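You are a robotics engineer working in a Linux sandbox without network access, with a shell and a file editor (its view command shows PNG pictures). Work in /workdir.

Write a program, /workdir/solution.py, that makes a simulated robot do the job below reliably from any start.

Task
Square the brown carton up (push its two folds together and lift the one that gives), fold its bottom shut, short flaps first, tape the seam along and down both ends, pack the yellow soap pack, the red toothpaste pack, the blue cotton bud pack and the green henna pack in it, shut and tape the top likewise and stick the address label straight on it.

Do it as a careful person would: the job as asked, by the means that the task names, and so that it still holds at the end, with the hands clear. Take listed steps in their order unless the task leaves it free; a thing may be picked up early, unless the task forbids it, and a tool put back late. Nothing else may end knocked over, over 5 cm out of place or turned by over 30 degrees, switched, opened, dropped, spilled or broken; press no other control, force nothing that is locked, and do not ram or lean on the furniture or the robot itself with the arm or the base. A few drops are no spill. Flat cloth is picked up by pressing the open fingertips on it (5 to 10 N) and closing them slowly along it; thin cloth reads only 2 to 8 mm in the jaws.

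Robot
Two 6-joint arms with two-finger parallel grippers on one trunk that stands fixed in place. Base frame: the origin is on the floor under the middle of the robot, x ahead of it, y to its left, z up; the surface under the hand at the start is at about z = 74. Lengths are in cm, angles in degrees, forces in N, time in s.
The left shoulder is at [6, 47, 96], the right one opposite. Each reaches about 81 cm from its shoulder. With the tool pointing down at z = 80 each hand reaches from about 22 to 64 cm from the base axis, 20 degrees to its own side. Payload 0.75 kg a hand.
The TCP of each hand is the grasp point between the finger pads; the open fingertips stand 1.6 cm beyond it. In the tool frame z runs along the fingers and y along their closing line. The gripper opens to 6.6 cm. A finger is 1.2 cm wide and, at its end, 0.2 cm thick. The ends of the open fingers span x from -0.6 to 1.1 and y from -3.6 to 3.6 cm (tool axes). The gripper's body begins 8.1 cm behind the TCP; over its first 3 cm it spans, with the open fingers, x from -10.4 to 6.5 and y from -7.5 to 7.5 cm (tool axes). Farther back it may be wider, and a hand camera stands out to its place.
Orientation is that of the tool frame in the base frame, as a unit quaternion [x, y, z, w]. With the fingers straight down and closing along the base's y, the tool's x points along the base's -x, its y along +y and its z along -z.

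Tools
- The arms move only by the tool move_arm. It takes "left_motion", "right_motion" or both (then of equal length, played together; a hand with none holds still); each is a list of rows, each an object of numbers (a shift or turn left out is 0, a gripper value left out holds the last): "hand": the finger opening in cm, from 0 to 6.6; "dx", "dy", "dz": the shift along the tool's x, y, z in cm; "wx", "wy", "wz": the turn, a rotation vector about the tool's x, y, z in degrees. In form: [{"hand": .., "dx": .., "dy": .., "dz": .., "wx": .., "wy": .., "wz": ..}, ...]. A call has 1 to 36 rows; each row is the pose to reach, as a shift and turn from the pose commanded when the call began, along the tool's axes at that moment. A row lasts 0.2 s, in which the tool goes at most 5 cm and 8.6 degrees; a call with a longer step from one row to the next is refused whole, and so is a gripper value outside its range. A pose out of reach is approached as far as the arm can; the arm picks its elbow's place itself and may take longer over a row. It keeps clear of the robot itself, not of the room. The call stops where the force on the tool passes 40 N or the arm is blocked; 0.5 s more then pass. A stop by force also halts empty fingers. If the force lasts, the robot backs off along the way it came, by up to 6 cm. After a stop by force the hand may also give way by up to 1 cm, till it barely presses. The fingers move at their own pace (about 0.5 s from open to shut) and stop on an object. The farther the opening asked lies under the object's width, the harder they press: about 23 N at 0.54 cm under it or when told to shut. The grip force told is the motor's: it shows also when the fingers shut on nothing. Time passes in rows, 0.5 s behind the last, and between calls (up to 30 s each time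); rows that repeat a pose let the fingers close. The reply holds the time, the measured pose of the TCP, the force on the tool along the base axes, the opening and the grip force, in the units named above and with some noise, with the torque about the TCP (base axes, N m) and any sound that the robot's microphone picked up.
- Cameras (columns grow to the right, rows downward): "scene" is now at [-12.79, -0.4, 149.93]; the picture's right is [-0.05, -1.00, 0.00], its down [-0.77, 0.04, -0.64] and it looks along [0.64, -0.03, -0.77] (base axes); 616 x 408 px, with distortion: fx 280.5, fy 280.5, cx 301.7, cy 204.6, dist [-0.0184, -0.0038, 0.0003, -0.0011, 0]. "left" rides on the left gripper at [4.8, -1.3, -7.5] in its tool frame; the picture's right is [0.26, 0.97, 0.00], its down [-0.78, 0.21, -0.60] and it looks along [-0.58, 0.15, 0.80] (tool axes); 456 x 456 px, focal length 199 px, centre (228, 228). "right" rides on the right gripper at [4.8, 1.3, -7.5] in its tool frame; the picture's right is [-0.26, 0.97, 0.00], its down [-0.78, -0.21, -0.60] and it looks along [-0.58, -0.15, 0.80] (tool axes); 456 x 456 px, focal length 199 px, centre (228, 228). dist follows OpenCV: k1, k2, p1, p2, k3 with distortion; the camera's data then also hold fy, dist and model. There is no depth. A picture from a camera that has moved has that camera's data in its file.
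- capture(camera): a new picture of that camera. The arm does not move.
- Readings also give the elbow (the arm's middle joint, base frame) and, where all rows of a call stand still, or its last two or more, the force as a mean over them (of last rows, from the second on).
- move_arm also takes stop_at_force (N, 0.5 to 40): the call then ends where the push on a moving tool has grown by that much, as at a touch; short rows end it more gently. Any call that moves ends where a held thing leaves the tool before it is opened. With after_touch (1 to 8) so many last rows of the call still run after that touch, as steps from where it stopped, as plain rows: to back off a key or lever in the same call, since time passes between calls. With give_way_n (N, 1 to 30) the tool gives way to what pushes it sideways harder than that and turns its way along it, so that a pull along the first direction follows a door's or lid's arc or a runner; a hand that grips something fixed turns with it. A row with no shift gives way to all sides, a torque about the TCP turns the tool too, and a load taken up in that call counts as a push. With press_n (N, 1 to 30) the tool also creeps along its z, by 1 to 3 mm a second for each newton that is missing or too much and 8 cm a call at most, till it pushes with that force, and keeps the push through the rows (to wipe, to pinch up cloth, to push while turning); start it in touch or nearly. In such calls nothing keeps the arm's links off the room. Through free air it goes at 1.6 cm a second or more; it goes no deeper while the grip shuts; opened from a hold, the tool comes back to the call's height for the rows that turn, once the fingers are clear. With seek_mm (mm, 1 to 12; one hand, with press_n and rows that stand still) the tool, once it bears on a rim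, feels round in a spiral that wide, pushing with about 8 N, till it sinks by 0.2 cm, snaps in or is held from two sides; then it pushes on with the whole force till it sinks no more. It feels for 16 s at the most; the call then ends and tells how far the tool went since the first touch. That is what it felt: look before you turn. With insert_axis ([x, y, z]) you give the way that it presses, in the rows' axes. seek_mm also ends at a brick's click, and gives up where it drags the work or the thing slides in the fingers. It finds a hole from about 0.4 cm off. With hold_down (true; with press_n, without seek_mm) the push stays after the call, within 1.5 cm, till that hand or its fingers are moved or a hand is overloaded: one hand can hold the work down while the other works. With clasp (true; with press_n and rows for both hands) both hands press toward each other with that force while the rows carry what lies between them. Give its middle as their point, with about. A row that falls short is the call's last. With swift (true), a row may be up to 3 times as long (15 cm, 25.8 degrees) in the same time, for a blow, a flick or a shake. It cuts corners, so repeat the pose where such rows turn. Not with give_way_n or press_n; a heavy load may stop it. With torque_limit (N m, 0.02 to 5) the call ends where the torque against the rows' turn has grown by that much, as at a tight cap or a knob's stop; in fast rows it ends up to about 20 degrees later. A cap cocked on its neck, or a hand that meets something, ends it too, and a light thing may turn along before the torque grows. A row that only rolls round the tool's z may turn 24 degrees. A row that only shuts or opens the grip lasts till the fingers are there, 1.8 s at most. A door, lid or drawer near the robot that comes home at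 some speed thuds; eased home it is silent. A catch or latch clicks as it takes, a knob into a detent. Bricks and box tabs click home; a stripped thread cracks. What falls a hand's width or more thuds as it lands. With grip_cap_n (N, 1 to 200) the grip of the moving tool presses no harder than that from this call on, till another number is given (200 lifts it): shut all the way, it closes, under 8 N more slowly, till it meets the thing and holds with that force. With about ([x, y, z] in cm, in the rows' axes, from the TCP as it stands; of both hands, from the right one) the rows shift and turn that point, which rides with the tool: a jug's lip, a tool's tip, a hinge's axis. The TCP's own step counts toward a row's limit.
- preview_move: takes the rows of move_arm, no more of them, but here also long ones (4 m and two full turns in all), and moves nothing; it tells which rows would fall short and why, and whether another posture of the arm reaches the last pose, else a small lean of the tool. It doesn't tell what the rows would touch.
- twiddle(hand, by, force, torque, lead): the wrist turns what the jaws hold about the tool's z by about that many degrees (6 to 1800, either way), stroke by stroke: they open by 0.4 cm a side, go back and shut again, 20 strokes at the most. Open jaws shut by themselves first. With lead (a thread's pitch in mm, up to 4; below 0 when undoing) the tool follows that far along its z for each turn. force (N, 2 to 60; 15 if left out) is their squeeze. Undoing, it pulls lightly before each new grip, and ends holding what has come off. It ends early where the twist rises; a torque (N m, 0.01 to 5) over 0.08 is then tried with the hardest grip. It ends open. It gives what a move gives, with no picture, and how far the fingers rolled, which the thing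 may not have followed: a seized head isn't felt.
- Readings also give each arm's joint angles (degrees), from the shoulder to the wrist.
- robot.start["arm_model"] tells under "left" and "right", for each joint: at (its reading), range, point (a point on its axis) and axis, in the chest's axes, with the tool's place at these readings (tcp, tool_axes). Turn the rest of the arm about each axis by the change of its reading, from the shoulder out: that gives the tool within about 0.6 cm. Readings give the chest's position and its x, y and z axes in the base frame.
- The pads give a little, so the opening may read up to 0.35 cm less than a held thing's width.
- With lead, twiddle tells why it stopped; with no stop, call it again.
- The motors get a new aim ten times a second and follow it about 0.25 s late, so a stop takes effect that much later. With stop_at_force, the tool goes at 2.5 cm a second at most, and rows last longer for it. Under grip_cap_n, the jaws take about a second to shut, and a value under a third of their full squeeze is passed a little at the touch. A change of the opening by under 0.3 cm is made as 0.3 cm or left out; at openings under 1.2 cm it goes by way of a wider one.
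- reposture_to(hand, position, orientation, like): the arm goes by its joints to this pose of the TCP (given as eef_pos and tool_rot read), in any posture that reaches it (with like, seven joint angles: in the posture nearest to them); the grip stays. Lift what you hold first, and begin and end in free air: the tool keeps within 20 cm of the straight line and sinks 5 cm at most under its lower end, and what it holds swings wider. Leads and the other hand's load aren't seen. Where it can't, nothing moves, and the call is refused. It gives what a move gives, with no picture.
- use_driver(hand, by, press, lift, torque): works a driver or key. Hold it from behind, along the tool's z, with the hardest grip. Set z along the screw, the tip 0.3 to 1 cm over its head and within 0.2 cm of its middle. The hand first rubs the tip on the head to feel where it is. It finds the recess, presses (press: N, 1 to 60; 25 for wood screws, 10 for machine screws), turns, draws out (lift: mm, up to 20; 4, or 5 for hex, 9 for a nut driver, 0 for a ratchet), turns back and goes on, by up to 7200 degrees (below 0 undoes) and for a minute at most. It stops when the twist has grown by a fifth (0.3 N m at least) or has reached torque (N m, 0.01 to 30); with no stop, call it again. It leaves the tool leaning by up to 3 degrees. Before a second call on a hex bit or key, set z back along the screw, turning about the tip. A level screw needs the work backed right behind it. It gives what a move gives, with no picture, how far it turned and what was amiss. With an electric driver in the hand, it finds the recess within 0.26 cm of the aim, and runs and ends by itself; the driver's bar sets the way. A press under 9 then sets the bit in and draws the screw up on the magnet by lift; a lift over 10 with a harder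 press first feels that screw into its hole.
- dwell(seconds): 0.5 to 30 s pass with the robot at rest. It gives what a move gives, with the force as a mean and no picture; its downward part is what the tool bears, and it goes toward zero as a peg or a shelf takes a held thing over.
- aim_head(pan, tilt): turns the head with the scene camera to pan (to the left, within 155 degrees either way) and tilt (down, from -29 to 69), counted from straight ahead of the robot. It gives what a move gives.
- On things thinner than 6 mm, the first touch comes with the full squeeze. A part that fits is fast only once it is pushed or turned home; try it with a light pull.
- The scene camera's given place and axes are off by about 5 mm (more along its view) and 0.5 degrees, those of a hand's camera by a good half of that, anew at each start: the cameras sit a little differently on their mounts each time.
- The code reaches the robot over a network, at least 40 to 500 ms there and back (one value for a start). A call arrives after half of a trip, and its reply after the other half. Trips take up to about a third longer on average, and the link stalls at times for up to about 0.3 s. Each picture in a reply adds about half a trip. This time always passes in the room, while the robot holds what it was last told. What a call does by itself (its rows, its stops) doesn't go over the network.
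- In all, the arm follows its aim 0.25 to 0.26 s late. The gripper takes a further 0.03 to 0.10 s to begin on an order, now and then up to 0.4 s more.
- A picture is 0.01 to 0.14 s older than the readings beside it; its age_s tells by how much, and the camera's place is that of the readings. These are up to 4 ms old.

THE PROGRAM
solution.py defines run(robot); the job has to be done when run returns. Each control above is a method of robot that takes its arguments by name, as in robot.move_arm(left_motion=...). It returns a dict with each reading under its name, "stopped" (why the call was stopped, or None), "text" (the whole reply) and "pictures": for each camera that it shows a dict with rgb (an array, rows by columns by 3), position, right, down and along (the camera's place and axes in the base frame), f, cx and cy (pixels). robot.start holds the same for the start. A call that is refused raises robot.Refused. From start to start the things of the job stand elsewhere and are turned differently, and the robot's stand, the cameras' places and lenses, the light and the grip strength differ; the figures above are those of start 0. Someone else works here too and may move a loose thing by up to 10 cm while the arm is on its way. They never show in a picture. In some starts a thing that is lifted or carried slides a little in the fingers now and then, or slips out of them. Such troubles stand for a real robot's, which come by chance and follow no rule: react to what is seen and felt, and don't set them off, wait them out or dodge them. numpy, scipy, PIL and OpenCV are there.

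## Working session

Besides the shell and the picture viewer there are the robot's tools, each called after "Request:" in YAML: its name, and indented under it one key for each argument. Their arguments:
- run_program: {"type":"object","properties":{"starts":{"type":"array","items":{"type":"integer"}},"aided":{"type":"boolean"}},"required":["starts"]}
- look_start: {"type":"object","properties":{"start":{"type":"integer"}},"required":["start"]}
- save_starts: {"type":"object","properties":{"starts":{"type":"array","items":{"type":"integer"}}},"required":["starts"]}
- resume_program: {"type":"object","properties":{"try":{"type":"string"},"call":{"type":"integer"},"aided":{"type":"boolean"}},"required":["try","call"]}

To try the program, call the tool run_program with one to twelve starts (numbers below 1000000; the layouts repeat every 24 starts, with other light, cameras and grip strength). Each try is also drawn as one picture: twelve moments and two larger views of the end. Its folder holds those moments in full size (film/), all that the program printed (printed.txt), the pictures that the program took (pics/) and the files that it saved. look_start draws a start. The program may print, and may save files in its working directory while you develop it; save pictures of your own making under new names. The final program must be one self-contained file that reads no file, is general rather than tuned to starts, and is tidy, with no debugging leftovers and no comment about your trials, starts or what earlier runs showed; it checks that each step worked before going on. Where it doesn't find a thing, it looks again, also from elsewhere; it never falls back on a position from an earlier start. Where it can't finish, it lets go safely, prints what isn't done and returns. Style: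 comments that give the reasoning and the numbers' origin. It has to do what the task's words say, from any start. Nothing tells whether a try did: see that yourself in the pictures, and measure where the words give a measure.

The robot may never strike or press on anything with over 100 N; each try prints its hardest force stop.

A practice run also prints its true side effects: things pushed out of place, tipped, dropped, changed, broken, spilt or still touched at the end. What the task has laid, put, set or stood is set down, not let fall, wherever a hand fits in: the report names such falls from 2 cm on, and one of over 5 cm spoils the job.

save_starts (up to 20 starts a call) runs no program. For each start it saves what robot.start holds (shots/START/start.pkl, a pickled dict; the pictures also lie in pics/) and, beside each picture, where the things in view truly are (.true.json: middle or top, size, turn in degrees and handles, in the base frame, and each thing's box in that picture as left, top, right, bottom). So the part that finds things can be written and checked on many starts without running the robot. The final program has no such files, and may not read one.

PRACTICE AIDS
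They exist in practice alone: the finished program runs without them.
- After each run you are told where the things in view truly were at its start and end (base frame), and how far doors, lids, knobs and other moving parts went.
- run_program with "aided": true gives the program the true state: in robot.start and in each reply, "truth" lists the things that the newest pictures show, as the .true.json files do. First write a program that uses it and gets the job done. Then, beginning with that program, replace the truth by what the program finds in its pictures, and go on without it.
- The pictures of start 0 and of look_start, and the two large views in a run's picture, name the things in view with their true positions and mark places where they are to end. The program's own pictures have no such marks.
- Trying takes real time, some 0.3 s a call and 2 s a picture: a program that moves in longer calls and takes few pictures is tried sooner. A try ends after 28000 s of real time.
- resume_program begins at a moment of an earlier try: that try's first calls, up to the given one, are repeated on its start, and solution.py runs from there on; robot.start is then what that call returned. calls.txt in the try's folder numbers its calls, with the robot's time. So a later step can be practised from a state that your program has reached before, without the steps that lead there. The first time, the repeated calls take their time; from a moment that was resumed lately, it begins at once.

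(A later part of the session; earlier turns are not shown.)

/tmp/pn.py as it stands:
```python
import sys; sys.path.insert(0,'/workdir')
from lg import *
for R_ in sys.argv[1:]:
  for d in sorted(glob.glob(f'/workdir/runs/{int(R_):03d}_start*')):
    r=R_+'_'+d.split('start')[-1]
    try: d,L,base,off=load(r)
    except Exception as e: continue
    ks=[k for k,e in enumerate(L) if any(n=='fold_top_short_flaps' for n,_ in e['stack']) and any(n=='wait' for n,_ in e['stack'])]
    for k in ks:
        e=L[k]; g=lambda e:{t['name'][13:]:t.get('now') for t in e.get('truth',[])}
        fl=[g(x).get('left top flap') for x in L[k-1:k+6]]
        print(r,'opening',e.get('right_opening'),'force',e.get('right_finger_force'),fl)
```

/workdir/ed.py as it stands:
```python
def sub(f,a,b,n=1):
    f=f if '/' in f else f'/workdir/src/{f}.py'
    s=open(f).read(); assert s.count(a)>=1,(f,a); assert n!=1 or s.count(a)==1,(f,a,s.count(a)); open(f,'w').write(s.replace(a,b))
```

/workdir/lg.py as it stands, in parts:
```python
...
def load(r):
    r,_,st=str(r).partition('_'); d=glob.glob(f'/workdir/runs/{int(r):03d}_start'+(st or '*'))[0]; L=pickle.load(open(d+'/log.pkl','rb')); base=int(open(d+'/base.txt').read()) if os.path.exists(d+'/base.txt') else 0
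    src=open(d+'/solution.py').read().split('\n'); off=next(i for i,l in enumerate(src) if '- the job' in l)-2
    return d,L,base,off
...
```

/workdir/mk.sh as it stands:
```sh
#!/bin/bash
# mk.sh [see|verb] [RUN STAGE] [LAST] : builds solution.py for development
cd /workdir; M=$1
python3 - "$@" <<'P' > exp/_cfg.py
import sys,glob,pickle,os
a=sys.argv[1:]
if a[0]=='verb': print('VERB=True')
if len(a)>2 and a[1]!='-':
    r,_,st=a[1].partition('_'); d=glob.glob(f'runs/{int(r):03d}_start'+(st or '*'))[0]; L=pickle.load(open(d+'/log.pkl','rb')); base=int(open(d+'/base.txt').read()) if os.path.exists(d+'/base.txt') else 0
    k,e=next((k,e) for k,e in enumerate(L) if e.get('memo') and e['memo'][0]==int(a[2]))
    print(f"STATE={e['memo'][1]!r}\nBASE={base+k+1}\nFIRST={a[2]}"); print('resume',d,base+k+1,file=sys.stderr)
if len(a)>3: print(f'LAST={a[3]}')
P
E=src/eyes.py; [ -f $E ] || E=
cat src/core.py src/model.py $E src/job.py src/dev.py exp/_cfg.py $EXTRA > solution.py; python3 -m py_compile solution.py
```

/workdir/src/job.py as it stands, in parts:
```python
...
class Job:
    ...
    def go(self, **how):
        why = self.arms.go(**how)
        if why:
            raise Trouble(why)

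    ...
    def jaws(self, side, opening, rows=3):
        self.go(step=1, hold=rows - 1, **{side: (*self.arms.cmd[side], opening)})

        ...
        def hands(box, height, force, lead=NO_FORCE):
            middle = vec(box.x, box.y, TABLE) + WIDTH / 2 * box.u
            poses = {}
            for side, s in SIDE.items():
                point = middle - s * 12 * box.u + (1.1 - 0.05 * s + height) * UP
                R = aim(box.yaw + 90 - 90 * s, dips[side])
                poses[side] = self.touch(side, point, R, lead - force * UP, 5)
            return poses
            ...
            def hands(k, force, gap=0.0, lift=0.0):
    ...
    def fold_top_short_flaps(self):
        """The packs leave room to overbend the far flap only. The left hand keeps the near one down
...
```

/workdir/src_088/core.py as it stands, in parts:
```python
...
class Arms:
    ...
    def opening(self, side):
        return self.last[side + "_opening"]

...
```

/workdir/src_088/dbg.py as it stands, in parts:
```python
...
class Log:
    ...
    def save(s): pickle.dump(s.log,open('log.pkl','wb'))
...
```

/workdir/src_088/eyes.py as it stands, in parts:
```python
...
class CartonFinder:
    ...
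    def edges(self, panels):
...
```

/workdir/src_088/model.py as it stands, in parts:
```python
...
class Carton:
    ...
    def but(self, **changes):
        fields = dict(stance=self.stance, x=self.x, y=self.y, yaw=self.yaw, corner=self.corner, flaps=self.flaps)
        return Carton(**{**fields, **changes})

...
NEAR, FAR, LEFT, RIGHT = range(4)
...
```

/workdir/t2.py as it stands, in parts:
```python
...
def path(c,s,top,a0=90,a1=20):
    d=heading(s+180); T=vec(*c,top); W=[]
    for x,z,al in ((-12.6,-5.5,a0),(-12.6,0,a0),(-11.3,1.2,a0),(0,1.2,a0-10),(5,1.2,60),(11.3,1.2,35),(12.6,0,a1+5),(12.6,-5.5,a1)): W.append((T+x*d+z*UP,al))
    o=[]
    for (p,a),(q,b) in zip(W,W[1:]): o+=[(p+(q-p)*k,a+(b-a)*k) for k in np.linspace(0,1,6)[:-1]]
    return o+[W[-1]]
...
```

View /workdir/v/t.png

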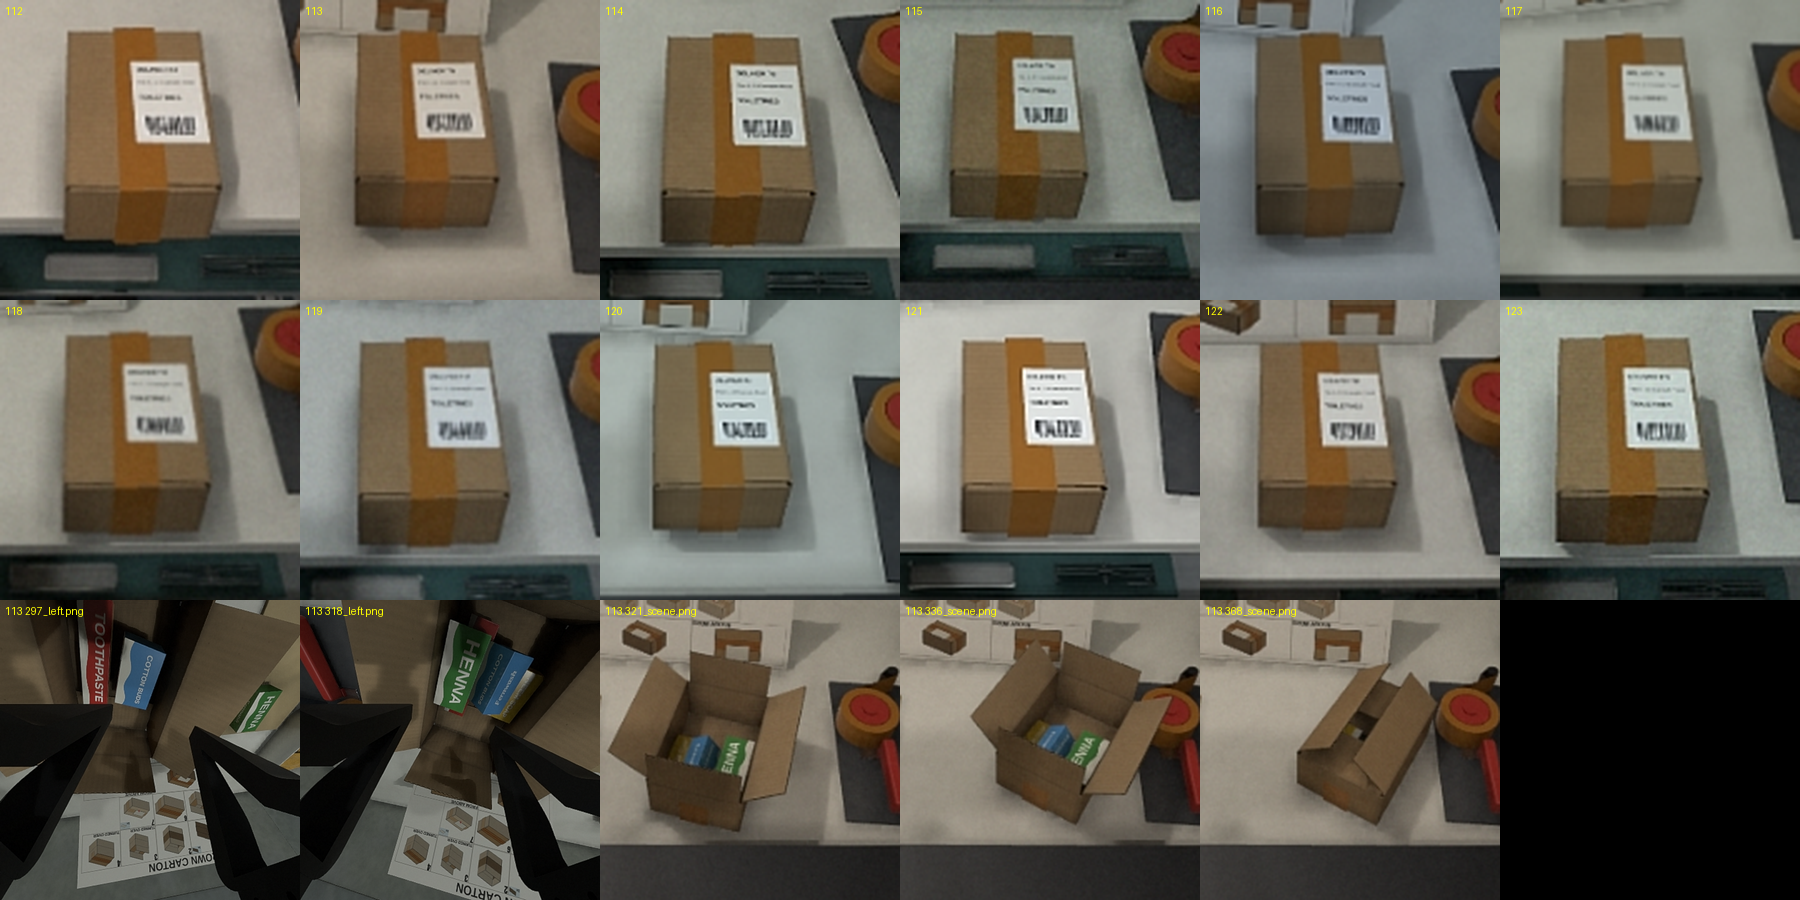

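```bash
cd /workdir && python3 - <<'P'
from ed import sub
sub('job','''OWN_FLAP = {"left": LEFT, "right": RIGHT}
''','''OWN_FLAP = {"left": LEFT, "right": RIGHT}
# The jaws' opening on a short flap and its wall, for each try. The first lets the flap spring back to just
# under level, the others to 14 degrees under; from 4 degrees over level on, the long flaps would jam on its edges.
PINCH = (1.2, 0.6, 0.6)
''')
sub('job','''        """Pinches each short flap flat against its wall, and slides the carton to the taping place in that
        grip. The flaps then spring back to under level; any higher, the long ones would jam on their edges."""
        def step(attempt):
            start, goal = self.box, self.box.but(**self.tape_place)
''','''        """Pinches each short flap toward its wall, and slides the carton to the taping place in that grip."""
        def step(attempt):
            start, goal, pinch = self.box, self.box.but(**self.tape_place), PINCH[attempt]
''')
sub('job','hands(k, 0, -2.2, 0.6) for k','hands(k, 0, -2.2, pinch) for k')
sub('job','self.go(hold=2, **hands(0, 0, -2.2, 0.6))','self.go(hold=2, **hands(0, 0, -2.2, pinch))')
sub('job','goal.but(flaps=(106, 106, 0, 0))','goal.but(flaps=(96, 96, 0, 0))')
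sub('job','def fold_top_short_flaps(self):','def fold_top_short_flaps(self, pinch):')
sub('job','self.jaws("right", 0.6)','self.jaws("right", pinch)')
sub('job','''        # Wall and flap together are 0.7 cm thick.
        pinched = self.arms.opening("right") < 1.3''','''        # The flap's spring holds the jaws back by up to 0.2 cm.
        pinched = self.arms.opening("right") < pinch + 0.5''')
sub('job','self.fold_top_short_flaps()','self.fold_top_short_flaps(PINCH[attempt])')
P
./mk.sh see
```

```text
(no output)
```

Request:
run_program:
  starts: [45,46,47,49,50,52,54,55]
  aided: true

```text
start 45: the program ran to its end; ended at 902 s after 432 calls; force stops 0; side effects: none; picture: runs/089_start45/film.png
truly, at the start (base frame, cm): yellow soap pack middle [35.3, 21.8, 76.4], turned 0.0 degrees; brown carton inside top [42.5, 1.9, 81.8], turned -105.0 degrees; red toothpaste pack middle [37.6, 30.8, 76.4], turned 0.0 degrees; blue cotton bud pack middle [52.8, 30.8, 76.6], turned 0.0 degrees; green henna pack middle [50.3, 21.8, 76.5], turned 0.0 degrees; address label middle [48.4, -48.6, 82.3], turned -91.0 degrees; brown carton back bottom flap middle [34.2, -11.4, 75.1], turned to 0.0 degrees (shut 90.0, open 0.0); beige parts board middle [43.8, 25.8, 74.4], turned -90.0 degrees; brown carton back wall middle [42.6, -13.7, 75.1], turned to 178.0 degrees (shut 90.0, open 0.0); brown carton left bottom flap middle [39.5, 6.3, 74.8], turned to 0.0 degrees (shut 90.0, open 0.0); brown carton front bottom flap middle [38.2, 3.0, 74.2], turned to 0.0 degrees (shut 90.0, open 0.0); brown carton left wall middle [47.4, 4.1, 74.8], turned to 2.0 degrees (shut 90.0, open 0.0); brown carton back top flap middle [50.9, -16.0, 75.1],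 turned to 0.0 degrees (shut 90.0, open 0.0); brown carton left top flap middle [55.4, 2.0, 74.8], turned to 0.0 degrees (shut 90.0, open 0.0); red tape gun middle [45.1, -34.7, 77.7], turned -1.0 degrees; brown carton front top flap middle [54.8, -1.5, 74.2], turned to 0.0 degrees (shut 90.0, open 0.0)
truly, at the end (base frame, cm): brown carton middle [42.4, -15.9, 79.0], turned 179.0 degrees; yellow soap pack middle [41.0, -4.8, 76.2], turned -5.0 degrees; red toothpaste pack middle [40.3, -11.6, 76.3], turned -2.0 degrees; blue cotton bud pack middle [40.8, -3.5, 79.6], turned -7.0 degrees; green henna pack middle [40.3, -11.3, 79.6], turned -3.0 degrees; address label middle [43.0, -11.6, 84.0], turned -92.0 degrees; red tape gun middle [46.0, -34.4, 77.7], turned -2.0 degrees; label feeder middle [51.0, -48.7, 78.5], turned -91.0 degrees; black parts board middle [45.0, -41.6, 74.4], turned -91.0 degrees; brown carton front top flap middle [42.5, -12.0, 83.8], turned to 90.3 degrees (shut 90.0, open 0.0); brown carton right top flap middle [35.1, -7.9, 83.4], turned to 90.0 degrees (shut 90.0, open 0.0); brown carton left top flap middle [49.9, -8.4, 83.2], turned to 92.5 degrees (shut 90.0, open 0.0); beige parts board middle [43.8, 25.8, 74.4], turned -90.0 degrees; brown carton front bottom flap middle [42.5, -12.0, 74.2], turned to 90.0 degrees (shut 90.0, open 0.0); yellow t-shirt middle [66.9, 46.2, 77.4], its own corners (two of the hem, then the upper outer ends) [[62.9, 44.0, 74.5], [66.6, 43.8, 74.6], [73.2, 38.3, 74.5], [66.7, 52.3, 77.8]], the middle of its top edge [71.5, 48.5, 74.6], 19% lying open; brown carton back top flap middle [42.5, -4.3, 83.8], turned to 90.2 degrees (shut 90.0, open 0.0)
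truly, parts that move: brown carton back bottom flap turns from 90 (shut) to 0 (open) degrees: 0 at the start, 0 to 90.5 on the way, 90 at the end; brown carton back wall turns from 90 (shut) to 0 (open) degrees: 178 at the start, 45 to 178 on the way, 91 at the end; brown carton left bottom flap turns from 90 (shut) to 0 (open) degrees: 0 at the start, 0 to 154.4 on the way, 89.7 at the end; brown carton front bottom flap turns from 90 (shut) to 0 (open) degrees: 0 at the start, 0 to 90.4 on the way, 90 at the end; brown carton left wall turns from 90 (shut) to 0 (open) degrees: 2 at the start, 2 to 135 on the way, 89 at the end; brown carton back top flap turns from 90 (shut) to 0 (open) degrees: 0 at the start, -99.7 to 90.7 on the way, 90.2 at the end; brown carton left top flap turns from 90 (shut) to 0 (open) degrees: 0 at the start, 0 to 156.7 on the way, 92.5 at the end; brown carton front top flap turns from 90 (shut) to 0 (open) degrees: 0 at the start, -99.7 to 91.3 on the way, 90.3 at the end
#0@0 cal 0.86 #1@44 #2@97 #3@112 #4@124 tail ############. 1 #5@181 #6@197 #7@297 tail ############. 1 #8@393 label [ 0.6 -3.6 -1. ]
DONE

start 46: the program ran to its end; ended at 928 s after 440 calls; force stops 0; side effects: none; picture: runs/089_start46/film.png
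truly, at the start (base frame, cm): yellow soap pack middle [40.3, 26.8, 76.4], turned 0.0 degrees; brown carton inside top [40.7, 7.5, 81.8], turned -101.0 degrees; red toothpaste pack middle [42.6, 35.8, 76.4], turned 0.0 degrees; blue cotton bud pack middle [57.8, 35.8, 76.6], turned 0.0 degrees; green henna pack middle [55.3, 26.8, 76.5], turned 0.0 degrees; address label middle [56.0, -47.4, 82.3], turned -89.0 degrees; beige parts board middle [48.8, 30.8, 74.4], turned -90.0 degrees; brown carton left bottom flap middle [37.5, 11.8, 74.8], turned to 0.0 degrees (shut 90.0, open 0.0); brown carton left wall middle [45.6, 10.2, 74.8], turned to 2.0 degrees (shut 90.0, open 0.0); brown carton back bottom flap middle [33.4, -6.3, 75.1], turned to 0.0 degrees (shut 90.0, open 0.0); brown carton front bottom flap middle [36.4, 8.4, 74.2], turned to 0.0 degrees (shut 90.0, open 0.0); brown carton left top flap middle [53.6, 8.5, 74.8], turned to 0.0 degrees (shut 90.0, open 0.0); brown carton back wall middle [41.9, -8.0, 75.1], turned to 178.0 degrees (shut 90.0, open 0.0); brown carton front top flap middle [53.3, 5.0, 74.2], turned to 0.0 degrees (shut 90.0, open 0.0); brown carton back top flap middle [50.4, -9.7, 75.1], turned to 0.0 degrees (shut 90.0, open 0.0); carton leaflet middle [76.5, 11.1, 87.3], turned -88.0 degrees
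truly, at the end (base frame, cm): brown carton middle [42.7, -16.3, 79.0], turned 179.0 degrees; yellow soap pack middle [40.7, -5.7, 76.2], turned -9.0 degrees; brown carton inside top [42.8, -8.6, 74.8], turned 179.0 degrees; red toothpaste pack middle [40.0, -12.2, 76.3], turned -2.0 degrees; blue cotton bud pack middle [41.2, -4.1, 79.6], turned -9.0 degrees; green henna pack middle [40.0, -12.0, 79.6], turned -2.0 degrees; address label middle [42.4, -11.8, 84.0], turned -91.0 degrees; red tape gun middle [52.8, -33.2, 77.7], turned 0.0 degrees; black parts board middle [52.4, -40.5, 74.4], turned -89.0 degrees; label feeder middle [58.6, -47.4, 78.5], turned -89.0 degrees; brown carton front top flap middle [42.7, -12.4, 83.8], turned to 90.3 degrees (shut 90.0, open 0.0); beige parts board middle [48.8, 30.8, 74.4], turned -90.0 degrees; brown carton right top flap middle [35.4, -8.4, 83.4], turned to 90.0 degrees (shut 90.0, open 0.0); brown carton left top flap middle [50.1, -8.8, 83.4], turned to 90.0 degrees (shut 90.0, open 0.0); brown carton front bottom flap middle [42.7, -12.4, 74.2], turned to 90.0 degrees (shut 90.0, open 0.0); brown carton back top flap middle [42.8, -4.7, 83.8], turned to 90.1 degrees (shut 90.0, open 0.0)
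truly, parts that move: brown carton left bottom flap turns from 90 (shut) to 0 (open) degrees: 0 at the start, 0 to 154.4 on the way, 89.7 at the end; brown carton left wall turns from 90 (shut) to 0 (open) degrees: 2 at the start, 2 to 135 on the way, 89.4 at the end; brown carton back bottom flap turns from 90 (shut) to 0 (open) degrees: 0 at the start, 0 to 90.7 on the way, 90 at the end; brown carton front bottom flap turns from 90 (shut) to 0 (open) degrees: 0 at the start, 0 to 90.6 on the way, 90 at the end; brown carton left top flap turns from 90 (shut) to 0 (open) degrees: 0 at the start, 0 to 147.9 on the way, 90 at the end; brown carton back wall turns from 90 (shut) to 0 (open) degrees: 178 at the start, 45 to 178 on the way, 90.6 at the end; brown carton front top flap turns from 90 (shut) to 0 (open) degrees: 0 at the start, -98 to 91.4 on the way, 90.3 at the end; brown carton back top flap turns from 90 (shut) to 0 (open) degrees: 0 at the start, -99.7 to 91 on the way, 90.1 at the end
#0@0 cal 0.86 #1@44 #2@93 #3@108 #4@120 tail ###########.. 1 #5@184 #6@200 #7@304 tail ############# 1 #8@401 label [-0.1 -3.6  0.5]
DONE

start 47: the program ran to its end; ended at 933 s after 438 calls; force stops 0; side effects: none; picture: runs/089_start47/film.png
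truly, at the start (base frame, cm): yellow soap pack middle [41.0, 26.4, 76.4], turned 0.0 degrees; brown carton inside top [45.6, 6.8, 81.8], turned -99.0 degrees; red toothpaste pack middle [43.4, 35.3, 76.4], turned 0.0 degrees; blue cotton bud pack middle [58.6, 35.2, 76.6], turned 0.0 degrees; green henna pack middle [56.0, 26.2, 76.5], turned 0.0 degrees; address label middle [51.2, -46.8, 82.3], turned -90.0 degrees; brown carton back bottom flap middle [38.9, -7.4, 75.1], turned to 0.0 degrees (shut 90.0, open 0.0); brown carton back wall middle [47.4, -8.7, 75.1], turned to 178.0 degrees (shut 90.0, open 0.0); brown carton front bottom flap middle [41.2, 7.4, 74.2], turned to 0.0 degrees (shut 90.0, open 0.0); brown carton left bottom flap middle [42.1, 10.8, 74.8], turned to 0.0 degrees (shut 90.0, open 0.0); brown carton back top flap middle [56.0, -10.0, 75.1], turned to 0.0 degrees (shut 90.0, open 0.0); brown carton left wall middle [50.2, 9.6, 74.8], turned to 2.0 degrees (shut 90.0, open 0.0); beige parts board middle [49.6, 30.3, 74.4], turned -90.0 degrees; brown carton front top flap middle [58.2, 4.8, 74.2], turned to 0.0 degrees (shut 90.0, open 0.0); brown carton left top flap middle [58.4, 8.3, 74.8], turned to 0.0 degrees (shut 90.0, open 0.0); red tape gun middle [47.7, -32.9, 77.7], turned 0.0 degrees
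truly, at the end (base frame, cm): brown carton middle [42.4, -15.2, 79.0], turned 180.0 degrees; yellow soap pack middle [40.5, -4.2, 76.2], turned -3.0 degrees; red toothpaste pack middle [40.2, -11.0, 76.3], turned 0.0 degrees; blue cotton bud pack middle [40.8, -3.0, 79.6], turned -7.0 degrees; green henna pack middle [39.6, -10.8, 79.6], turned 0.0 degrees; address label middle [43.3, -10.6, 84.0], turned -91.0 degrees; red tape gun middle [48.2, -32.4, 77.7], turned 3.0 degrees; label feeder middle [53.9, -46.8, 78.5], turned -90.0 degrees; black parts board middle [47.7, -39.8, 74.4], turned -90.0 degrees; brown carton front top flap middle [42.4, -11.4, 83.8], turned to 90.3 degrees (shut 90.0, open 0.0); beige parts board middle [49.6, 30.3, 74.4], turned -90.0 degrees; brown carton right top flap middle [34.9, -7.4, 83.4], turned to 90.0 degrees (shut 90.0, open 0.0); brown carton left top flap middle [49.6, -7.6, 83.1], turned to 94.7 degrees (shut 90.0, open 0.0); brown carton front bottom flap middle [42.4, -11.4, 74.2], turned to 90.0 degrees (shut 90.0, open 0.0); brown carton back top flap middle [42.1, -3.6, 83.8], turned to 90.1 degrees (shut 90.0, open 0.0); brown carton right wall middle [31.0, -7.4, 79.0], turned to 88.6 degrees (shut 90.0, open 0.0)
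truly, parts that move: brown carton back bottom flap turns from 90 (shut) to 0 (open) degrees: 0 at the start, 0 to 90.6 on the way, 90 at the end; brown carton back wall turns from 90 (shut) to 0 (open) degrees: 178 at the start, 45 to 178 on the way, 91.4 at the end; brown carton front bottom flap turns from 90 (shut) to 0 (open) degrees: 0 at the start, 0 to 90.5 on the way, 90 at the end; brown carton left bottom flap turns from 90 (shut) to 0 (open) degrees: 0 at the start, 0 to 155.4 on the way, 89.7 at the end; brown carton back top flap turns from 90 (shut) to 0 (open) degrees: 0 at the start, -103.2 to 90.6 on the way, 90.1 at the end; brown carton left wall turns from 90 (shut) to 0 (open) degrees: 2 at the start, 2 to 135 on the way, 88.6 at the end; brown carton front top flap turns from 90 (shut) to 0 (open) degrees: 0 at the start, -101.5 to 91 on the way, 90.3 at the end; brown carton left top flap turns from 90 (shut) to 0 (open) degrees: 0 at the start, 0 to 158.4 on the way, 94.7 at the end
#0@0 cal 0.84 #1@44 #2@94 #3@109 #4@119 tail ############# 1 #5@177 #6@193 #7@304 tail ############# 1 #8@399 label [ 1.2 -3.2  0.2]
DONE

start 49: the program ran to its end; ended at 908 s after 436 calls; force stops 0; side effects: none; picture: runs/089_start49/film.png
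truly, at the start (base frame, cm): brown carton middle [45.1, 6.3, 74.2], turned -80.0 degrees; yellow soap pack middle [42.9, 26.1, 76.4], turned 0.0 degrees; brown carton inside top [41.0, 5.6, 81.8], turned -80.0 degrees; red toothpaste pack middle [45.2, 35.1, 76.4], turned 0.0 degrees; blue cotton bud pack middle [60.4, 35.2, 76.6], turned 0.0 degrees; green henna pack middle [57.9, 26.2, 76.5], turned 0.0 degrees; address label middle [53.6, -48.1, 82.3], turned -96.0 degrees; beige parts board middle [51.4, 30.1, 74.4], turned -90.0 degrees; brown carton front bottom flap middle [36.6, 4.8, 74.2], turned to 0.0 degrees (shut 90.0, open 0.0); brown carton left bottom flap middle [36.4, 8.4, 74.8], turned to 0.0 degrees (shut 90.0, open 0.0); brown carton back bottom flap middle [39.2, -9.9, 75.1], turned to 0.0 degrees (shut 90.0, open 0.0); brown carton left wall middle [44.5, 9.8, 74.8], turned to 2.0 degrees (shut 90.0, open 0.0); brown carton back wall middle [47.7, -8.5, 75.1], turned to 178.0 degrees (shut 90.0, open 0.0); brown carton left top flap middle [52.7, 11.2, 74.8], turned to 0.0 degrees (shut 90.0, open 0.0); yellow t-shirt middle [71.9, 51.2, 77.4], its own corners (two of the hem, then the upper outer ends) [[67.9, 49.0, 74.5], [71.6, 48.8, 74.6], [78.2, 43.3, 74.5], [71.7, 57.3, 77.8]], the middle of its top edge [76.5, 53.5, 74.6], 19% lying open; white wash tub middle [71.8, 50.0, 78.0], turned -90.0 degrees
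truly, at the end (base frame, cm): brown carton middle [41.7, -15.8, 79.0], turned 179.0 degrees; yellow soap pack middle [39.4, -4.6, 76.2], turned -4.0 degrees; red toothpaste pack middle [39.7, -11.5, 76.3], turned -1.0 degrees; blue cotton bud pack middle [39.9, -3.3, 79.6], turned -5.0 degrees; green henna pack middle [39.1, -11.4, 79.6], turned -2.0 degrees; address label middle [42.3, -11.6, 84.0], turned -91.0 degrees; red tape gun middle [52.5, -33.8, 77.7], turned -6.0 degrees; black parts board middle [50.9, -40.8, 74.4], turned -96.0 degrees; label feeder middle [56.3, -48.4, 78.5], turned -96.0 degrees; brown carton front top flap middle [41.8, -12.0, 83.8], turned to 90.3 degrees (shut 90.0, open 0.0); beige parts board middle [51.4, 30.1, 74.4], turned -90.0 degrees; brown carton right top flap middle [34.3, -7.9, 83.4], turned to 90.0 degrees (shut 90.0, open 0.0); brown carton left top flap middle [49.0, -8.4, 83.3], turned to 92.0 degrees (shut 90.0, open 0.0); brown carton front bottom flap middle [41.8, -12.0, 74.2], turned to 90.0 degrees (shut 90.0, open 0.0); brown carton back top flap middle [41.6, -4.3, 83.8], turned to 90.2 degrees (shut 90.0, open 0.0); brown carton right wall middle [30.5, -7.9, 79.0], turned to 88.3 degrees (shut 90.0, open 0.0)
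truly, parts that move: brown carton front bottom flap turns from 90 (shut) to 0 (open) degrees: 0 at the start, 0 to 90.6 on the way, 90 at the end; brown carton left bottom flap turns from 90 (shut) to 0 (open) degrees: 0 at the start, 0 to 161 on the way, 89.7 at the end; brown carton back bottom flap turns from 90 (shut) to 0 (open) degrees: 0 at the start, 0 to 90.6 on the way, 90 at the end; brown carton left wall turns from 90 (shut) to 0 (open) degrees: 2 at the start, 2 to 135 on the way, 88.3 at the end; brown carton back wall turns from 90 (shut) to 0 (open) degrees: 178 at the start, 45 to 178 on the way, 91.7 at the end; brown carton left top flap turns from 90 (shut) to 0 (open) degrees: 0 at the start, 0 to 154.5 on the way, 92 at the end; brown carton front top flap turns from 90 (shut) to 0 (open) degrees: 0 at the start, -100.7 to 90.8 on the way, 90.3 at the end; brown carton back top flap turns from 90 (shut) to 0 (open) degrees: 0 at the start, -102.7 to 90.5 on the way, 90.2 at the end
#0@0 cal 0.90 #1@44 #2@93 #3@108 #4@118 tail ############. 1 #5@180 #6@196 #7@302 tail ############# 1 #8@397    address l off [1.6 0.6 0. ] -0
label [ 0.8 -3.6 -0.7]
DONE

start 50: the program ran to its end; ended at 939 s after 449 calls; force stops 0; side effects: none; picture: runs/089_start50/film.png
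truly, at the start (base frame, cm): brown carton middle [42.7, 1.5, 74.2], turned -90.0 degrees; yellow soap pack middle [35.3, 21.8, 76.4], turned 0.0 degrees; brown carton inside top [38.5, 1.5, 81.8], turned -90.0 degrees; red toothpaste pack middle [37.6, 30.8, 76.4], turned 0.0 degrees; blue cotton bud pack middle [52.8, 30.8, 76.6], turned 0.0 degrees; green henna pack middle [50.3, 21.8, 76.5], turned 0.0 degrees; address label middle [47.3, -48.0, 82.3], turned -90.0 degrees; brown carton back bottom flap middle [34.1, -13.5, 75.1], turned to 0.0 degrees (shut 90.0, open 0.0); brown carton front bottom flap middle [34.1, 1.5, 74.2], turned to 0.0 degrees (shut 90.0, open 0.0); brown carton left bottom flap middle [34.5, 5.0, 74.8], turned to 0.0 degrees (shut 90.0, open 0.0); brown carton back wall middle [42.7, -13.5, 75.1], turned to 178.0 degrees (shut 90.0, open 0.0); brown carton left wall middle [42.7, 5.0, 74.8], turned to 2.0 degrees (shut 90.0, open 0.0); brown carton back top flap middle [51.4, -13.5, 75.1], turned to 0.0 degrees (shut 90.0, open 0.0); brown carton front top flap middle [51.4, 1.5, 74.2], turned to 0.0 degrees (shut 90.0, open 0.0); brown carton left top flap middle [51.0, 5.0, 74.8], turned to 0.0 degrees (shut 90.0, open 0.0); beige parts board middle [43.8, 25.8, 74.4], turned -90.0 degrees
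truly, at the end (base frame, cm): brown carton middle [42.8, -15.8, 79.0], turned 179.0 degrees; yellow soap pack middle [40.2, -5.2, 76.2], turned -3.0 degrees; red toothpaste pack middle [39.9, -11.8, 76.3], turned -1.0 degrees; blue cotton bud pack middle [40.9, -4.7, 79.6], turned 0.0 degrees; green henna pack middle [39.9, -11.7, 79.6], turned -2.0 degrees; address label middle [42.9, -11.7, 84.0], turned -91.0 degrees; red tape gun middle [44.4, -33.8, 77.7], turned 1.0 degrees; label feeder middle [49.9, -48.0, 78.5], turned -90.0 degrees; black parts board middle [43.8, -41.0, 74.4], turned -90.0 degrees; brown carton front top flap middle [42.9, -12.0, 83.8], turned to 90.3 degrees (shut 90.0, open 0.0); brown carton right top flap middle [35.2, -7.9, 83.4], turned to 90.0 degrees (shut 90.0, open 0.0); brown carton left top flap middle [50.0, -8.4, 83.3], turned to 91.6 degrees (shut 90.0, open 0.0); beige parts board middle [43.8, 25.8, 74.4], turned -90.0 degrees; brown carton front bottom flap middle [42.9, -12.0, 74.2], turned to 90.0 degrees (shut 90.0, open 0.0); yellow t-shirt middle [66.9, 46.2, 77.4], its own corners (two of the hem, then the upper outer ends) [[62.9, 44.0, 74.5], [66.6, 43.8, 74.6], [73.2, 38.3, 74.5], [66.7, 52.3, 77.8]], the middle of its top edge [71.5, 48.5, 74.6], 19% lying open; brown carton back top flap middle [42.3, -4.3, 83.8], turned to 90.2 degrees (shut 90.0, open 0.0)
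truly, parts that move: brown carton back bottom flap turns from 90 (shut) to 0 (open) degrees: 0 at the start, 0 to 90.4 on the way, 90 at the end; brown carton front bottom flap turns from 90 (shut) to 0 (open) degrees: 0 at the start, 0 to 90.4 on the way, 90 at the end; brown carton left bottom flap turns from 90 (shut) to 0 (open) degrees: 0 at the start, 0 to 154.9 on the way, 89.7 at the end; brown carton back wall turns from 90 (shut) to 0 (open) degrees: 178 at the start, 45 to 178 on the way, 92.6 at the end; brown carton left wall turns from 90 (shut) to 0 (open) degrees: 2 at the start, 2 to 135 on the way, 87.4 at the end; brown carton back top flap turns from 90 (shut) to 0 (open) degrees: 0 at the start, -97.3 to 90.4 on the way, 90.2 at the end; brown carton front top flap turns from 90 (shut) to 0 (open) degrees: 0 at the start, -99.1 to 90.4 on the way, 90.3 at the end; brown carton left top flap turns from 90 (shut) to 0 (open) degrees: 0 at the start, 0 to 153.6 on the way, 91.6 at the end
#0@0 cal 0.85 #1@44 #2@94 #3@109 #4@121 tail ############. 1 #5@180 #6@196 #7@316 tail ##########... 1 #8@410 label [ 0.3 -3.6  0.1]
DONE

start 52: the program ran to its end; ended at 988 s after 445 calls; force stops 0; side effects: none; picture: runs/089_start52/film.png
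truly, at the start (base frame, cm): brown carton middle [47.1, 5.1, 74.2], turned -102.0 degrees; yellow soap pack middle [41.5, 26.0, 76.4], turned -2.0 degrees; brown carton inside top [43.0, 6.0, 81.8], turned -102.0 degrees; red toothpaste pack middle [44.0, 35.0, 76.4], turned -2.0 degrees; blue cotton bud pack middle [59.2, 34.6, 76.6], turned -2.0 degrees; green henna pack middle [56.5, 25.6, 76.5], turned -2.0 degrees; address label middle [56.2, -45.8, 82.3], turned -82.0 degrees; brown carton back bottom flap middle [35.6, -7.8, 75.1], turned to 0.0 degrees (shut 90.0, open 0.0); brown carton back wall middle [44.1, -9.6, 75.1], turned to 178.0 degrees (shut 90.0, open 0.0); brown carton front bottom flap middle [38.7, 6.9, 74.2], turned to 0.0 degrees (shut 90.0, open 0.0); brown carton back top flap middle [52.6, -11.3, 75.1], turned to 0.0 degrees (shut 90.0, open 0.0); brown carton left bottom flap middle [39.7, 10.2, 74.8], turned to 0.0 degrees (shut 90.0, open 0.0); brown carton left wall middle [47.8, 8.6, 74.8], turned to 2.0 degrees (shut 90.0, open 0.0); beige parts board middle [50.1, 29.8, 74.4], turned -92.0 degrees; brown carton front top flap middle [55.6, 3.4, 74.2], turned to 0.0 degrees (shut 90.0, open 0.0); red tape gun middle [50.7, -32.6, 77.7], turned 8.0 degrees
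truly, at the end (base frame, cm): brown carton middle [42.6, -15.3, 79.0], turned 179.0 degrees; yellow soap pack middle [40.8, -3.9, 76.2], turned -5.0 degrees; brown carton inside top [42.8, -7.6, 74.8], turned 179.0 degrees; red toothpaste pack middle [40.9, -11.0, 76.3], turned -3.0 degrees; blue cotton bud pack middle [42.4, -2.7, 79.5], turned -2.0 degrees; green henna pack middle [39.7, -10.7, 79.6], turned -4.0 degrees; address label middle [42.7, -10.9, 84.0], turned -92.0 degrees; red tape gun middle [51.3, -33.3, 77.7], turned 7.0 degrees; black parts board middle [51.7, -39.3, 74.4], turned -82.0 degrees; label feeder middle [58.8, -45.4, 78.5], turned -82.0 degrees; brown carton front top flap middle [42.7, -11.4, 83.8], turned to 90.3 degrees (shut 90.0, open 0.0); brown carton left top flap middle [49.8, -7.9, 83.3], turned to 91.8 degrees (shut 90.0, open 0.0); brown carton right top flap middle [35.1, -7.3, 83.4], turned to 90.0 degrees (shut 90.0, open 0.0); beige parts board middle [50.1, 29.8, 74.4], turned -92.0 degrees; brown carton front bottom flap middle [42.7, -11.4, 74.2], turned to 90.0 degrees (shut 90.0, open 0.0); brown carton back top flap middle [42.2, -3.7, 83.8], turned to 90.2 degrees (shut 90.0, open 0.0)
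truly, parts that move: brown carton back bottom flap turns from 90 (shut) to 0 (open) degrees: 0 at the start, 0 to 90.4 on the way, 90 at the end; brown carton back wall turns from 90 (shut) to 0 (open) degrees: 178 at the start, 45 to 178 on the way, 92.4 at the end; brown carton front bottom flap turns from 90 (shut) to 0 (open) degrees: 0 at the start, 0 to 90.4 on the way, 90 at the end; brown carton back top flap turns from 90 (shut) to 0 (open) degrees: 0 at the start, -100.9 to 90.4 on the way, 90.2 at the end; brown carton left bottom flap turns from 90 (shut) to 0 (open) degrees: 0 at the start, 0 to 155.7 on the way, 89.7 at the end; brown carton left wall turns from 90 (shut) to 0 (open) degrees: 2 at the start, 2 to 135 on the way, 87.6 at the end; brown carton front top flap turns from 90 (shut) to 0 (open) degrees: 0 at the start, -100 to 90.6 on the way, 90.3 at the end; brown carton left top flap turns from 90 (shut) to 0 (open) degrees: 0 at the start, 0 to 153.4 on the way, 91.8 at the end
#0@0 cal 0.86 #1@44 #2@95 #3@110 #4@122 tail ############. 1 #5@185 #6@201 #7@303 tail ############# 1 #8@406    upr 42.5,-7.7 y-2 c94 f90/90/90/90 TRUE upr 42.6,-7.6 y-1 c90 f90/92/90/90 t0
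label [ 0.4 -3.6 -1.1]
DONE

start 54: the program ran to its end; ended at 947 s after 434 calls; force stops 0; side effects: none; picture: runs/089_start54/film.png
truly, at the start (base frame, cm): yellow soap pack middle [35.3, 21.8, 76.4], turned 0.0 degrees; brown carton inside top [38.5, 1.6, 81.8], turned -83.0 degrees; red toothpaste pack middle [37.6, 30.8, 76.4], turned 0.0 degrees; blue cotton bud pack middle [52.8, 30.8, 76.6], turned 0.0 degrees; green henna pack middle [50.3, 21.8, 76.5], turned 0.0 degrees; address label middle [46.1, -46.7, 82.3], turned -90.0 degrees; brown carton back bottom flap middle [36.0, -13.8, 75.1], turned to 0.0 degrees (shut 90.0, open 0.0); brown carton back wall middle [44.6, -12.7, 75.1], turned to 178.0 degrees (shut 90.0, open 0.0); brown carton front bottom flap middle [34.1, 1.1, 74.2], turned to 0.0 degrees (shut 90.0, open 0.0); brown carton left bottom flap middle [34.1, 4.6, 74.8], turned to 0.0 degrees (shut 90.0, open 0.0); brown carton left wall middle [42.2, 5.6, 74.8], turned to 2.0 degrees (shut 90.0, open 0.0); brown carton back top flap middle [53.2, -11.6, 75.1], turned to 0.0 degrees (shut 90.0, open 0.0); red tape gun middle [42.6, -32.8, 77.7], turned 0.0 degrees; beige parts board middle [43.8, 25.8, 74.4], turned -90.0 degrees; brown carton front top flap middle [51.2, 3.3, 74.2], turned to 0.0 degrees (shut 90.0, open 0.0); brown carton left top flap middle [50.4, 6.7, 74.8], turned to 0.0 degrees (shut 90.0, open 0.0)
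truly, at the end (base frame, cm): brown carton middle [42.4, -15.2, 79.0], turned 179.0 degrees; yellow soap pack middle [40.8, -4.1, 76.2], turned -4.0 degrees; red toothpaste pack middle [40.2, -10.6, 76.3], turned -2.0 degrees; blue cotton bud pack middle [41.2, -3.0, 79.6], turned -9.0 degrees; green henna pack middle [40.3, -10.4, 79.6], turned -1.0 degrees; address label middle [42.5, -11.0, 84.0], turned -91.0 degrees; red tape gun middle [43.4, -32.5, 77.7], turned -1.0 degrees; label feeder middle [48.7, -46.7, 78.5], turned -90.0 degrees; black parts board middle [42.6, -39.7, 74.4], turned -90.0 degrees; brown carton front top flap middle [42.5, -11.4, 83.8], turned to 90.3 degrees (shut 90.0, open 0.0); brown carton left top flap middle [49.8, -7.8, 83.2], turned to 92.8 degrees (shut 90.0, open 0.0); brown carton right top flap middle [35.0, -7.2, 83.4], turned to 90.0 degrees (shut 90.0, open 0.0); beige parts board middle [43.8, 25.8, 74.4], turned -90.0 degrees; brown carton front bottom flap middle [42.5, -11.4, 74.2], turned to 90.0 degrees (shut 90.0, open 0.0); yellow t-shirt middle [66.9, 46.2, 77.4], its own corners (two of the hem, then the upper outer ends) [[62.9, 44.0, 74.5], [66.6, 43.8, 74.6], [73.2, 38.3, 74.5], [66.7, 52.3, 77.8]], the middle of its top edge [71.5, 48.5, 74.6], 19% lying open; brown carton back top flap middle [42.3, -3.6, 83.8], turned to 90.2 degrees (shut 90.0, open 0.0)
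truly, parts that move: brown carton back bottom flap turns from 90 (shut) to 0 (open) degrees: 0 at the start, 0 to 90.6 on the way, 90 at the end; brown carton back wall turns from 90 (shut) to 0 (open) degrees: 178 at the start, 45 to 178 on the way, 91.5 at the end; brown carton front bottom flap turns from 90 (shut) to 0 (open) degrees: 0 at the start, 0 to 90.5 on the way, 90 at the end; brown carton left bottom flap turns from 90 (shut) to 0 (open) degrees: 0 at the start, 0 to 154.8 on the way, 89.7 at the end; brown carton left wall turns from 90 (shut) to 0 (open) degrees: 2 at the start, 2 to 135 on the way, 88.5 at the end; brown carton back top flap turns from 90 (shut) to 0 (open) degrees: 0 at the start, -100.5 to 90.5 on the way, 90.2 at the end; brown carton front top flap turns from 90 (shut) to 0 (open) degrees: 0 at the start, -98.3 to 90.7 on the way, 90.3 at the end; brown carton left top flap turns from 90 (shut) to 0 (open) degrees: 0 at the start, 0 to 156 on the way, 92.8 at the end
#0@0 cal 0.86 #1@44 #2@94 #3@109 #4@121 tail ############. 1 #5@179 #6@195 #7@298 tail #####........ 1 #8@395 label [ 0.2 -3.6  1.4]
DONE

start 55: the program ran to its end; ended at 919 s after 437 calls; force stops 0; side effects: none; picture: runs/089_start55/film.png
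truly, at the start (base frame, cm): yellow soap pack middle [35.3, 21.8, 76.4], turned 0.0 degrees; brown carton inside top [37.2, -0.7, 81.8], turned -74.0 degrees; red toothpaste pack middle [37.6, 30.8, 76.4], turned 0.0 degrees; blue cotton bud pack middle [52.8, 30.8, 76.6], turned 0.0 degrees; green henna pack middle [50.3, 21.8, 76.5], turned 0.0 degrees; address label middle [48.2, -48.1, 82.3], turned -88.0 degrees; brown carton back bottom flap middle [37.1, -16.3, 75.1], turned to 0.0 degrees (shut 90.0, open 0.0); brown carton front bottom flap middle [33.0, -1.9, 74.2], turned to 0.0 degrees (shut 90.0, open 0.0); brown carton left bottom flap middle [32.4, 1.6, 74.8], turned to 0.0 degrees (shut 90.0, open 0.0); brown carton back wall middle [45.4, -13.9, 75.1], turned to 178.0 degrees (shut 90.0, open 0.0); brown carton left wall middle [40.3, 3.9, 74.8], turned to 2.0 degrees (shut 90.0, open 0.0); brown carton back top flap middle [53.7, -11.5, 75.1], turned to 0.0 degrees (shut 90.0, open 0.0); brown carton front top flap middle [49.6, 2.9, 74.2], turned to 0.0 degrees (shut 90.0, open 0.0); brown carton left top flap middle [48.2, 6.1, 74.8], turned to 0.0 degrees (shut 90.0, open 0.0); red tape gun middle [44.1, -34.4, 77.7], turned 2.0 degrees; beige parts board middle [43.8, 25.8, 74.4], turned -90.0 degrees
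truly, at the end (base frame, cm): brown carton middle [42.6, -16.0, 79.0], turned 178.0 degrees; yellow soap pack middle [41.3, -5.3, 76.2], turned -5.0 degrees; red toothpaste pack middle [41.3, -11.8, 76.3], turned -2.0 degrees; blue cotton bud pack middle [41.6, -3.8, 79.6], turned -9.0 degrees; green henna pack middle [40.5, -11.1, 79.6], turned -3.0 degrees; address label middle [43.2, -11.6, 84.0], turned -90.0 degrees; red tape gun middle [44.7, -34.3, 77.7], turned 4.0 degrees; label feeder middle [50.8, -48.0, 78.5], turned -88.0 degrees; black parts board middle [44.4, -41.3, 74.4], turned -88.0 degrees; brown carton front top flap middle [42.7, -12.1, 83.8], turned to 90.3 degrees (shut 90.0, open 0.0); brown carton left top flap middle [50.1, -8.6, 83.4], turned to 90.5 degrees (shut 90.0, open 0.0); brown carton right top flap middle [35.4, -8.0, 83.4], turned to 90.0 degrees (shut 90.0, open 0.0); beige parts board middle [43.8, 25.8, 74.4], turned -90.0 degrees; brown carton front bottom flap middle [42.7, -12.1, 74.2], turned to 90.0 degrees (shut 90.0, open 0.0); yellow t-shirt middle [66.9, 46.2, 77.4], its own corners (two of the hem, then the upper outer ends) [[62.9, 44.0, 74.5], [66.6, 43.8, 74.6], [73.2, 38.3, 74.5], [66.7, 52.3, 77.8]], the middle of its top edge [71.5, 48.5, 74.6], 19% lying open; brown carton back top flap middle [42.8, -4.4, 83.8], turned to 90.2 degrees (shut 90.0, open 0.0)
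truly, parts that move: brown carton back bottom flap turns from 90 (shut) to 0 (open) degrees: 0 at the start, 0 to 90.6 on the way, 90 at the end; brown carton front bottom flap turns from 90 (shut) to 0 (open) degrees: 0 at the start, 0 to 90.5 on the way, 90 at the end; brown carton left bottom flap turns from 90 (shut) to 0 (open) degrees: 0 at the start, 0 to 156.4 on the way, 89.7 at the end; brown carton back wall turns from 90 (shut) to 0 (open) degrees: 178 at the start, 45 to 178 on the way, 90.7 at the end; brown carton left wall turns from 90 (shut) to 0 (open) degrees: 2 at the start, 2 to 135 on the way, 89.3 at the end; brown carton back top flap turns from 90 (shut) to 0 (open) degrees: 0 at the start, -97.9 to 90.5 on the way, 90.2 at the end; brown carton front top flap turns from 90 (shut) to 0 (open) degrees: 0 at the start, -97.6 to 91.2 on the way, 90.3 at the end; brown carton left top flap turns from 90 (shut) to 0 (open) degrees: 0 at the start, 0 to 152 on the way, 90.5 at the end
#0@0 cal 0.86 #1@44 #2@96 #3@111 #4@123 tail ############. 1 #5@181 #6@197 #7@302 tail ############. 1 #8@398 label [ 0.6 -3.7  0.7]
DONE
```

```bash
cd /workdir; grep -n -B3 -A10 "tail" src/dev.py | head -50; python3 /tmp/pn.py 89; python3 - <<'P'
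import sys; sys.path.insert(0,'/workdir')
from lg import *
for d in sorted(glob.glob('/workdir/runs/089_start*')):
    r='89_'+d.split('start')[-1]; d,L,base,off=load(r)
    ks=[k for k,e in enumerate(L) if any(n=='fold_bottom_short_flaps' for n,_ in e['stack'])]
    g=lambda e:{t['name'][13:]:t.get('now') for t in e.get('truth',[])}
    T=g(L[ks[-1]]); o=[(e['left_opening'],e['right_opening']) for e in (L[k] for k in ks) if e.get('left_opening',9)<2][-1:]
    print(r,T.get('left bottom flap'),T.get('right bottom flap'),o)
P
```

```text
78-        r=Eyes0.taped(s,box)
79-        if min(box.flaps[2:])>80:
80-            v=s.latest; w=np.array([box.top-(LENGTH/2+CARD)*box.u-d*UP for d in np.arange(0.5,7,.5)])
81:            print('tail',''.join('#' if a>.5 else '.' for a in sample(v.evidence(tape=1,yellow=1),v.pixels(w[:,None]+np.arange(-1,1.1,.5)[:,None]*box.n)).mean(1)),int(r),end=' ')
82-        return r
83-    def label_on(s,box):
84-        r=Eyes0.label_on(s,box)
85-        if r and not hasattr(s,'told'): s.told=1; print('label',np.round([(r[0]-box.top)@box.u,(r[0]-box.top)@box.n,r[1]-box.yaw],1))
86-        return r
87-    def held_gun(s,*a):
88-        r=Eyes0.held_gun(s,*a)
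89-        if r is None: print('   gun not in hand')
90-        elif VERB: print('   roller',r[0])
91-        return r
89_45 opening 1.24 force 1.5 [154.1, 156.7, 92.6, 92.6, 92.6, 92.6, 92.6]
89_46 opening 1.36 force 7.3 [146.3, 147.9, 87.9, 87.9, 87.9, 87.9, 87.9]
89_47 opening 1.31 force 2.9 [157.4, 158.4, 94.8, 94.8, 94.8, 94.8, 94.8]
89_49 opening 1.3 force 3.8 [154.1, 154.5, 92.1, 92.1, 92.1, 92.1, 92.1]
89_50 opening 1.37 force 5.4 [152.5, 153.6, 91.7, 91.7, 91.7, 91.7, 91.7]
89_52 opening 1.27 force 5.3 [151.3, 153.4, 110.8, 107.4, 91.9, 91.9, 91.9]
89_54 opening 1.3 force 4.9 [155.6, 156.0, 93.0, 92.9, 92.9, 92.9, 92.9]
89_55 opening 1.38 force 5.8 [151.7, 152.0, 90.7, 90.6, 90.6, 90.6, 90.6]
89_45 None 91.8 [(1.32, 1.28)]
89_46 92.7 93.7 [(1.32, 1.26)]
89_47 None 93.9 [(1.34, 1.31)]
89_49 96.9 93.2 [(1.02, 1.25)]
89_50 None 92.6 [(1.29, 1.29)]
89_52 None 89.9 [(1.32, 1.3)]
89_54 None 95.6 [(1.29, 1.21)]
89_55 None 93.2 [(1.36, 1.31)]
```

```bash
cd /workdir && python3 - <<'P'
from PIL import Image, ImageDraw
import glob
ims=[]
for s in (54,50,55):
    f=sorted(glob.glob(f'/workdir/runs/089_start{s}/pics/*_scene.png'))[-1]
    im=Image.open(f).convert('RGB'); w,h=im.size
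    im=im.crop((w//2-15,h//2+15,w//2+65,h//2+75)).resize((480,360),Image.LANCZOS)
    ImageDraw.Draw(im).text((5,5),str(s),fill=(255,255,0)); ims.append(im)
W=Image.new('RGB',(480*3,360))
for i,im in enumerate(ims): W.paste(im,(480*i,0))
W.save('/workdir/v/t.png')
P
grep -h -o "tail [#.]*" runs/0[78]*/printed.txt | sort | uniq -c | sort -k1 -n -r | head -20
```

```text
     47 tail #############
     44 tail ############.
     16 tail ###########..
      5 tail ###..........
      4 tail #######......
      2 tail ##...........
      2 tail #####........
      2 tail #########....
      1 tail ####.........
      1 tail ######.......
      1 tail ##########...
      1 tail ##########.#.
```

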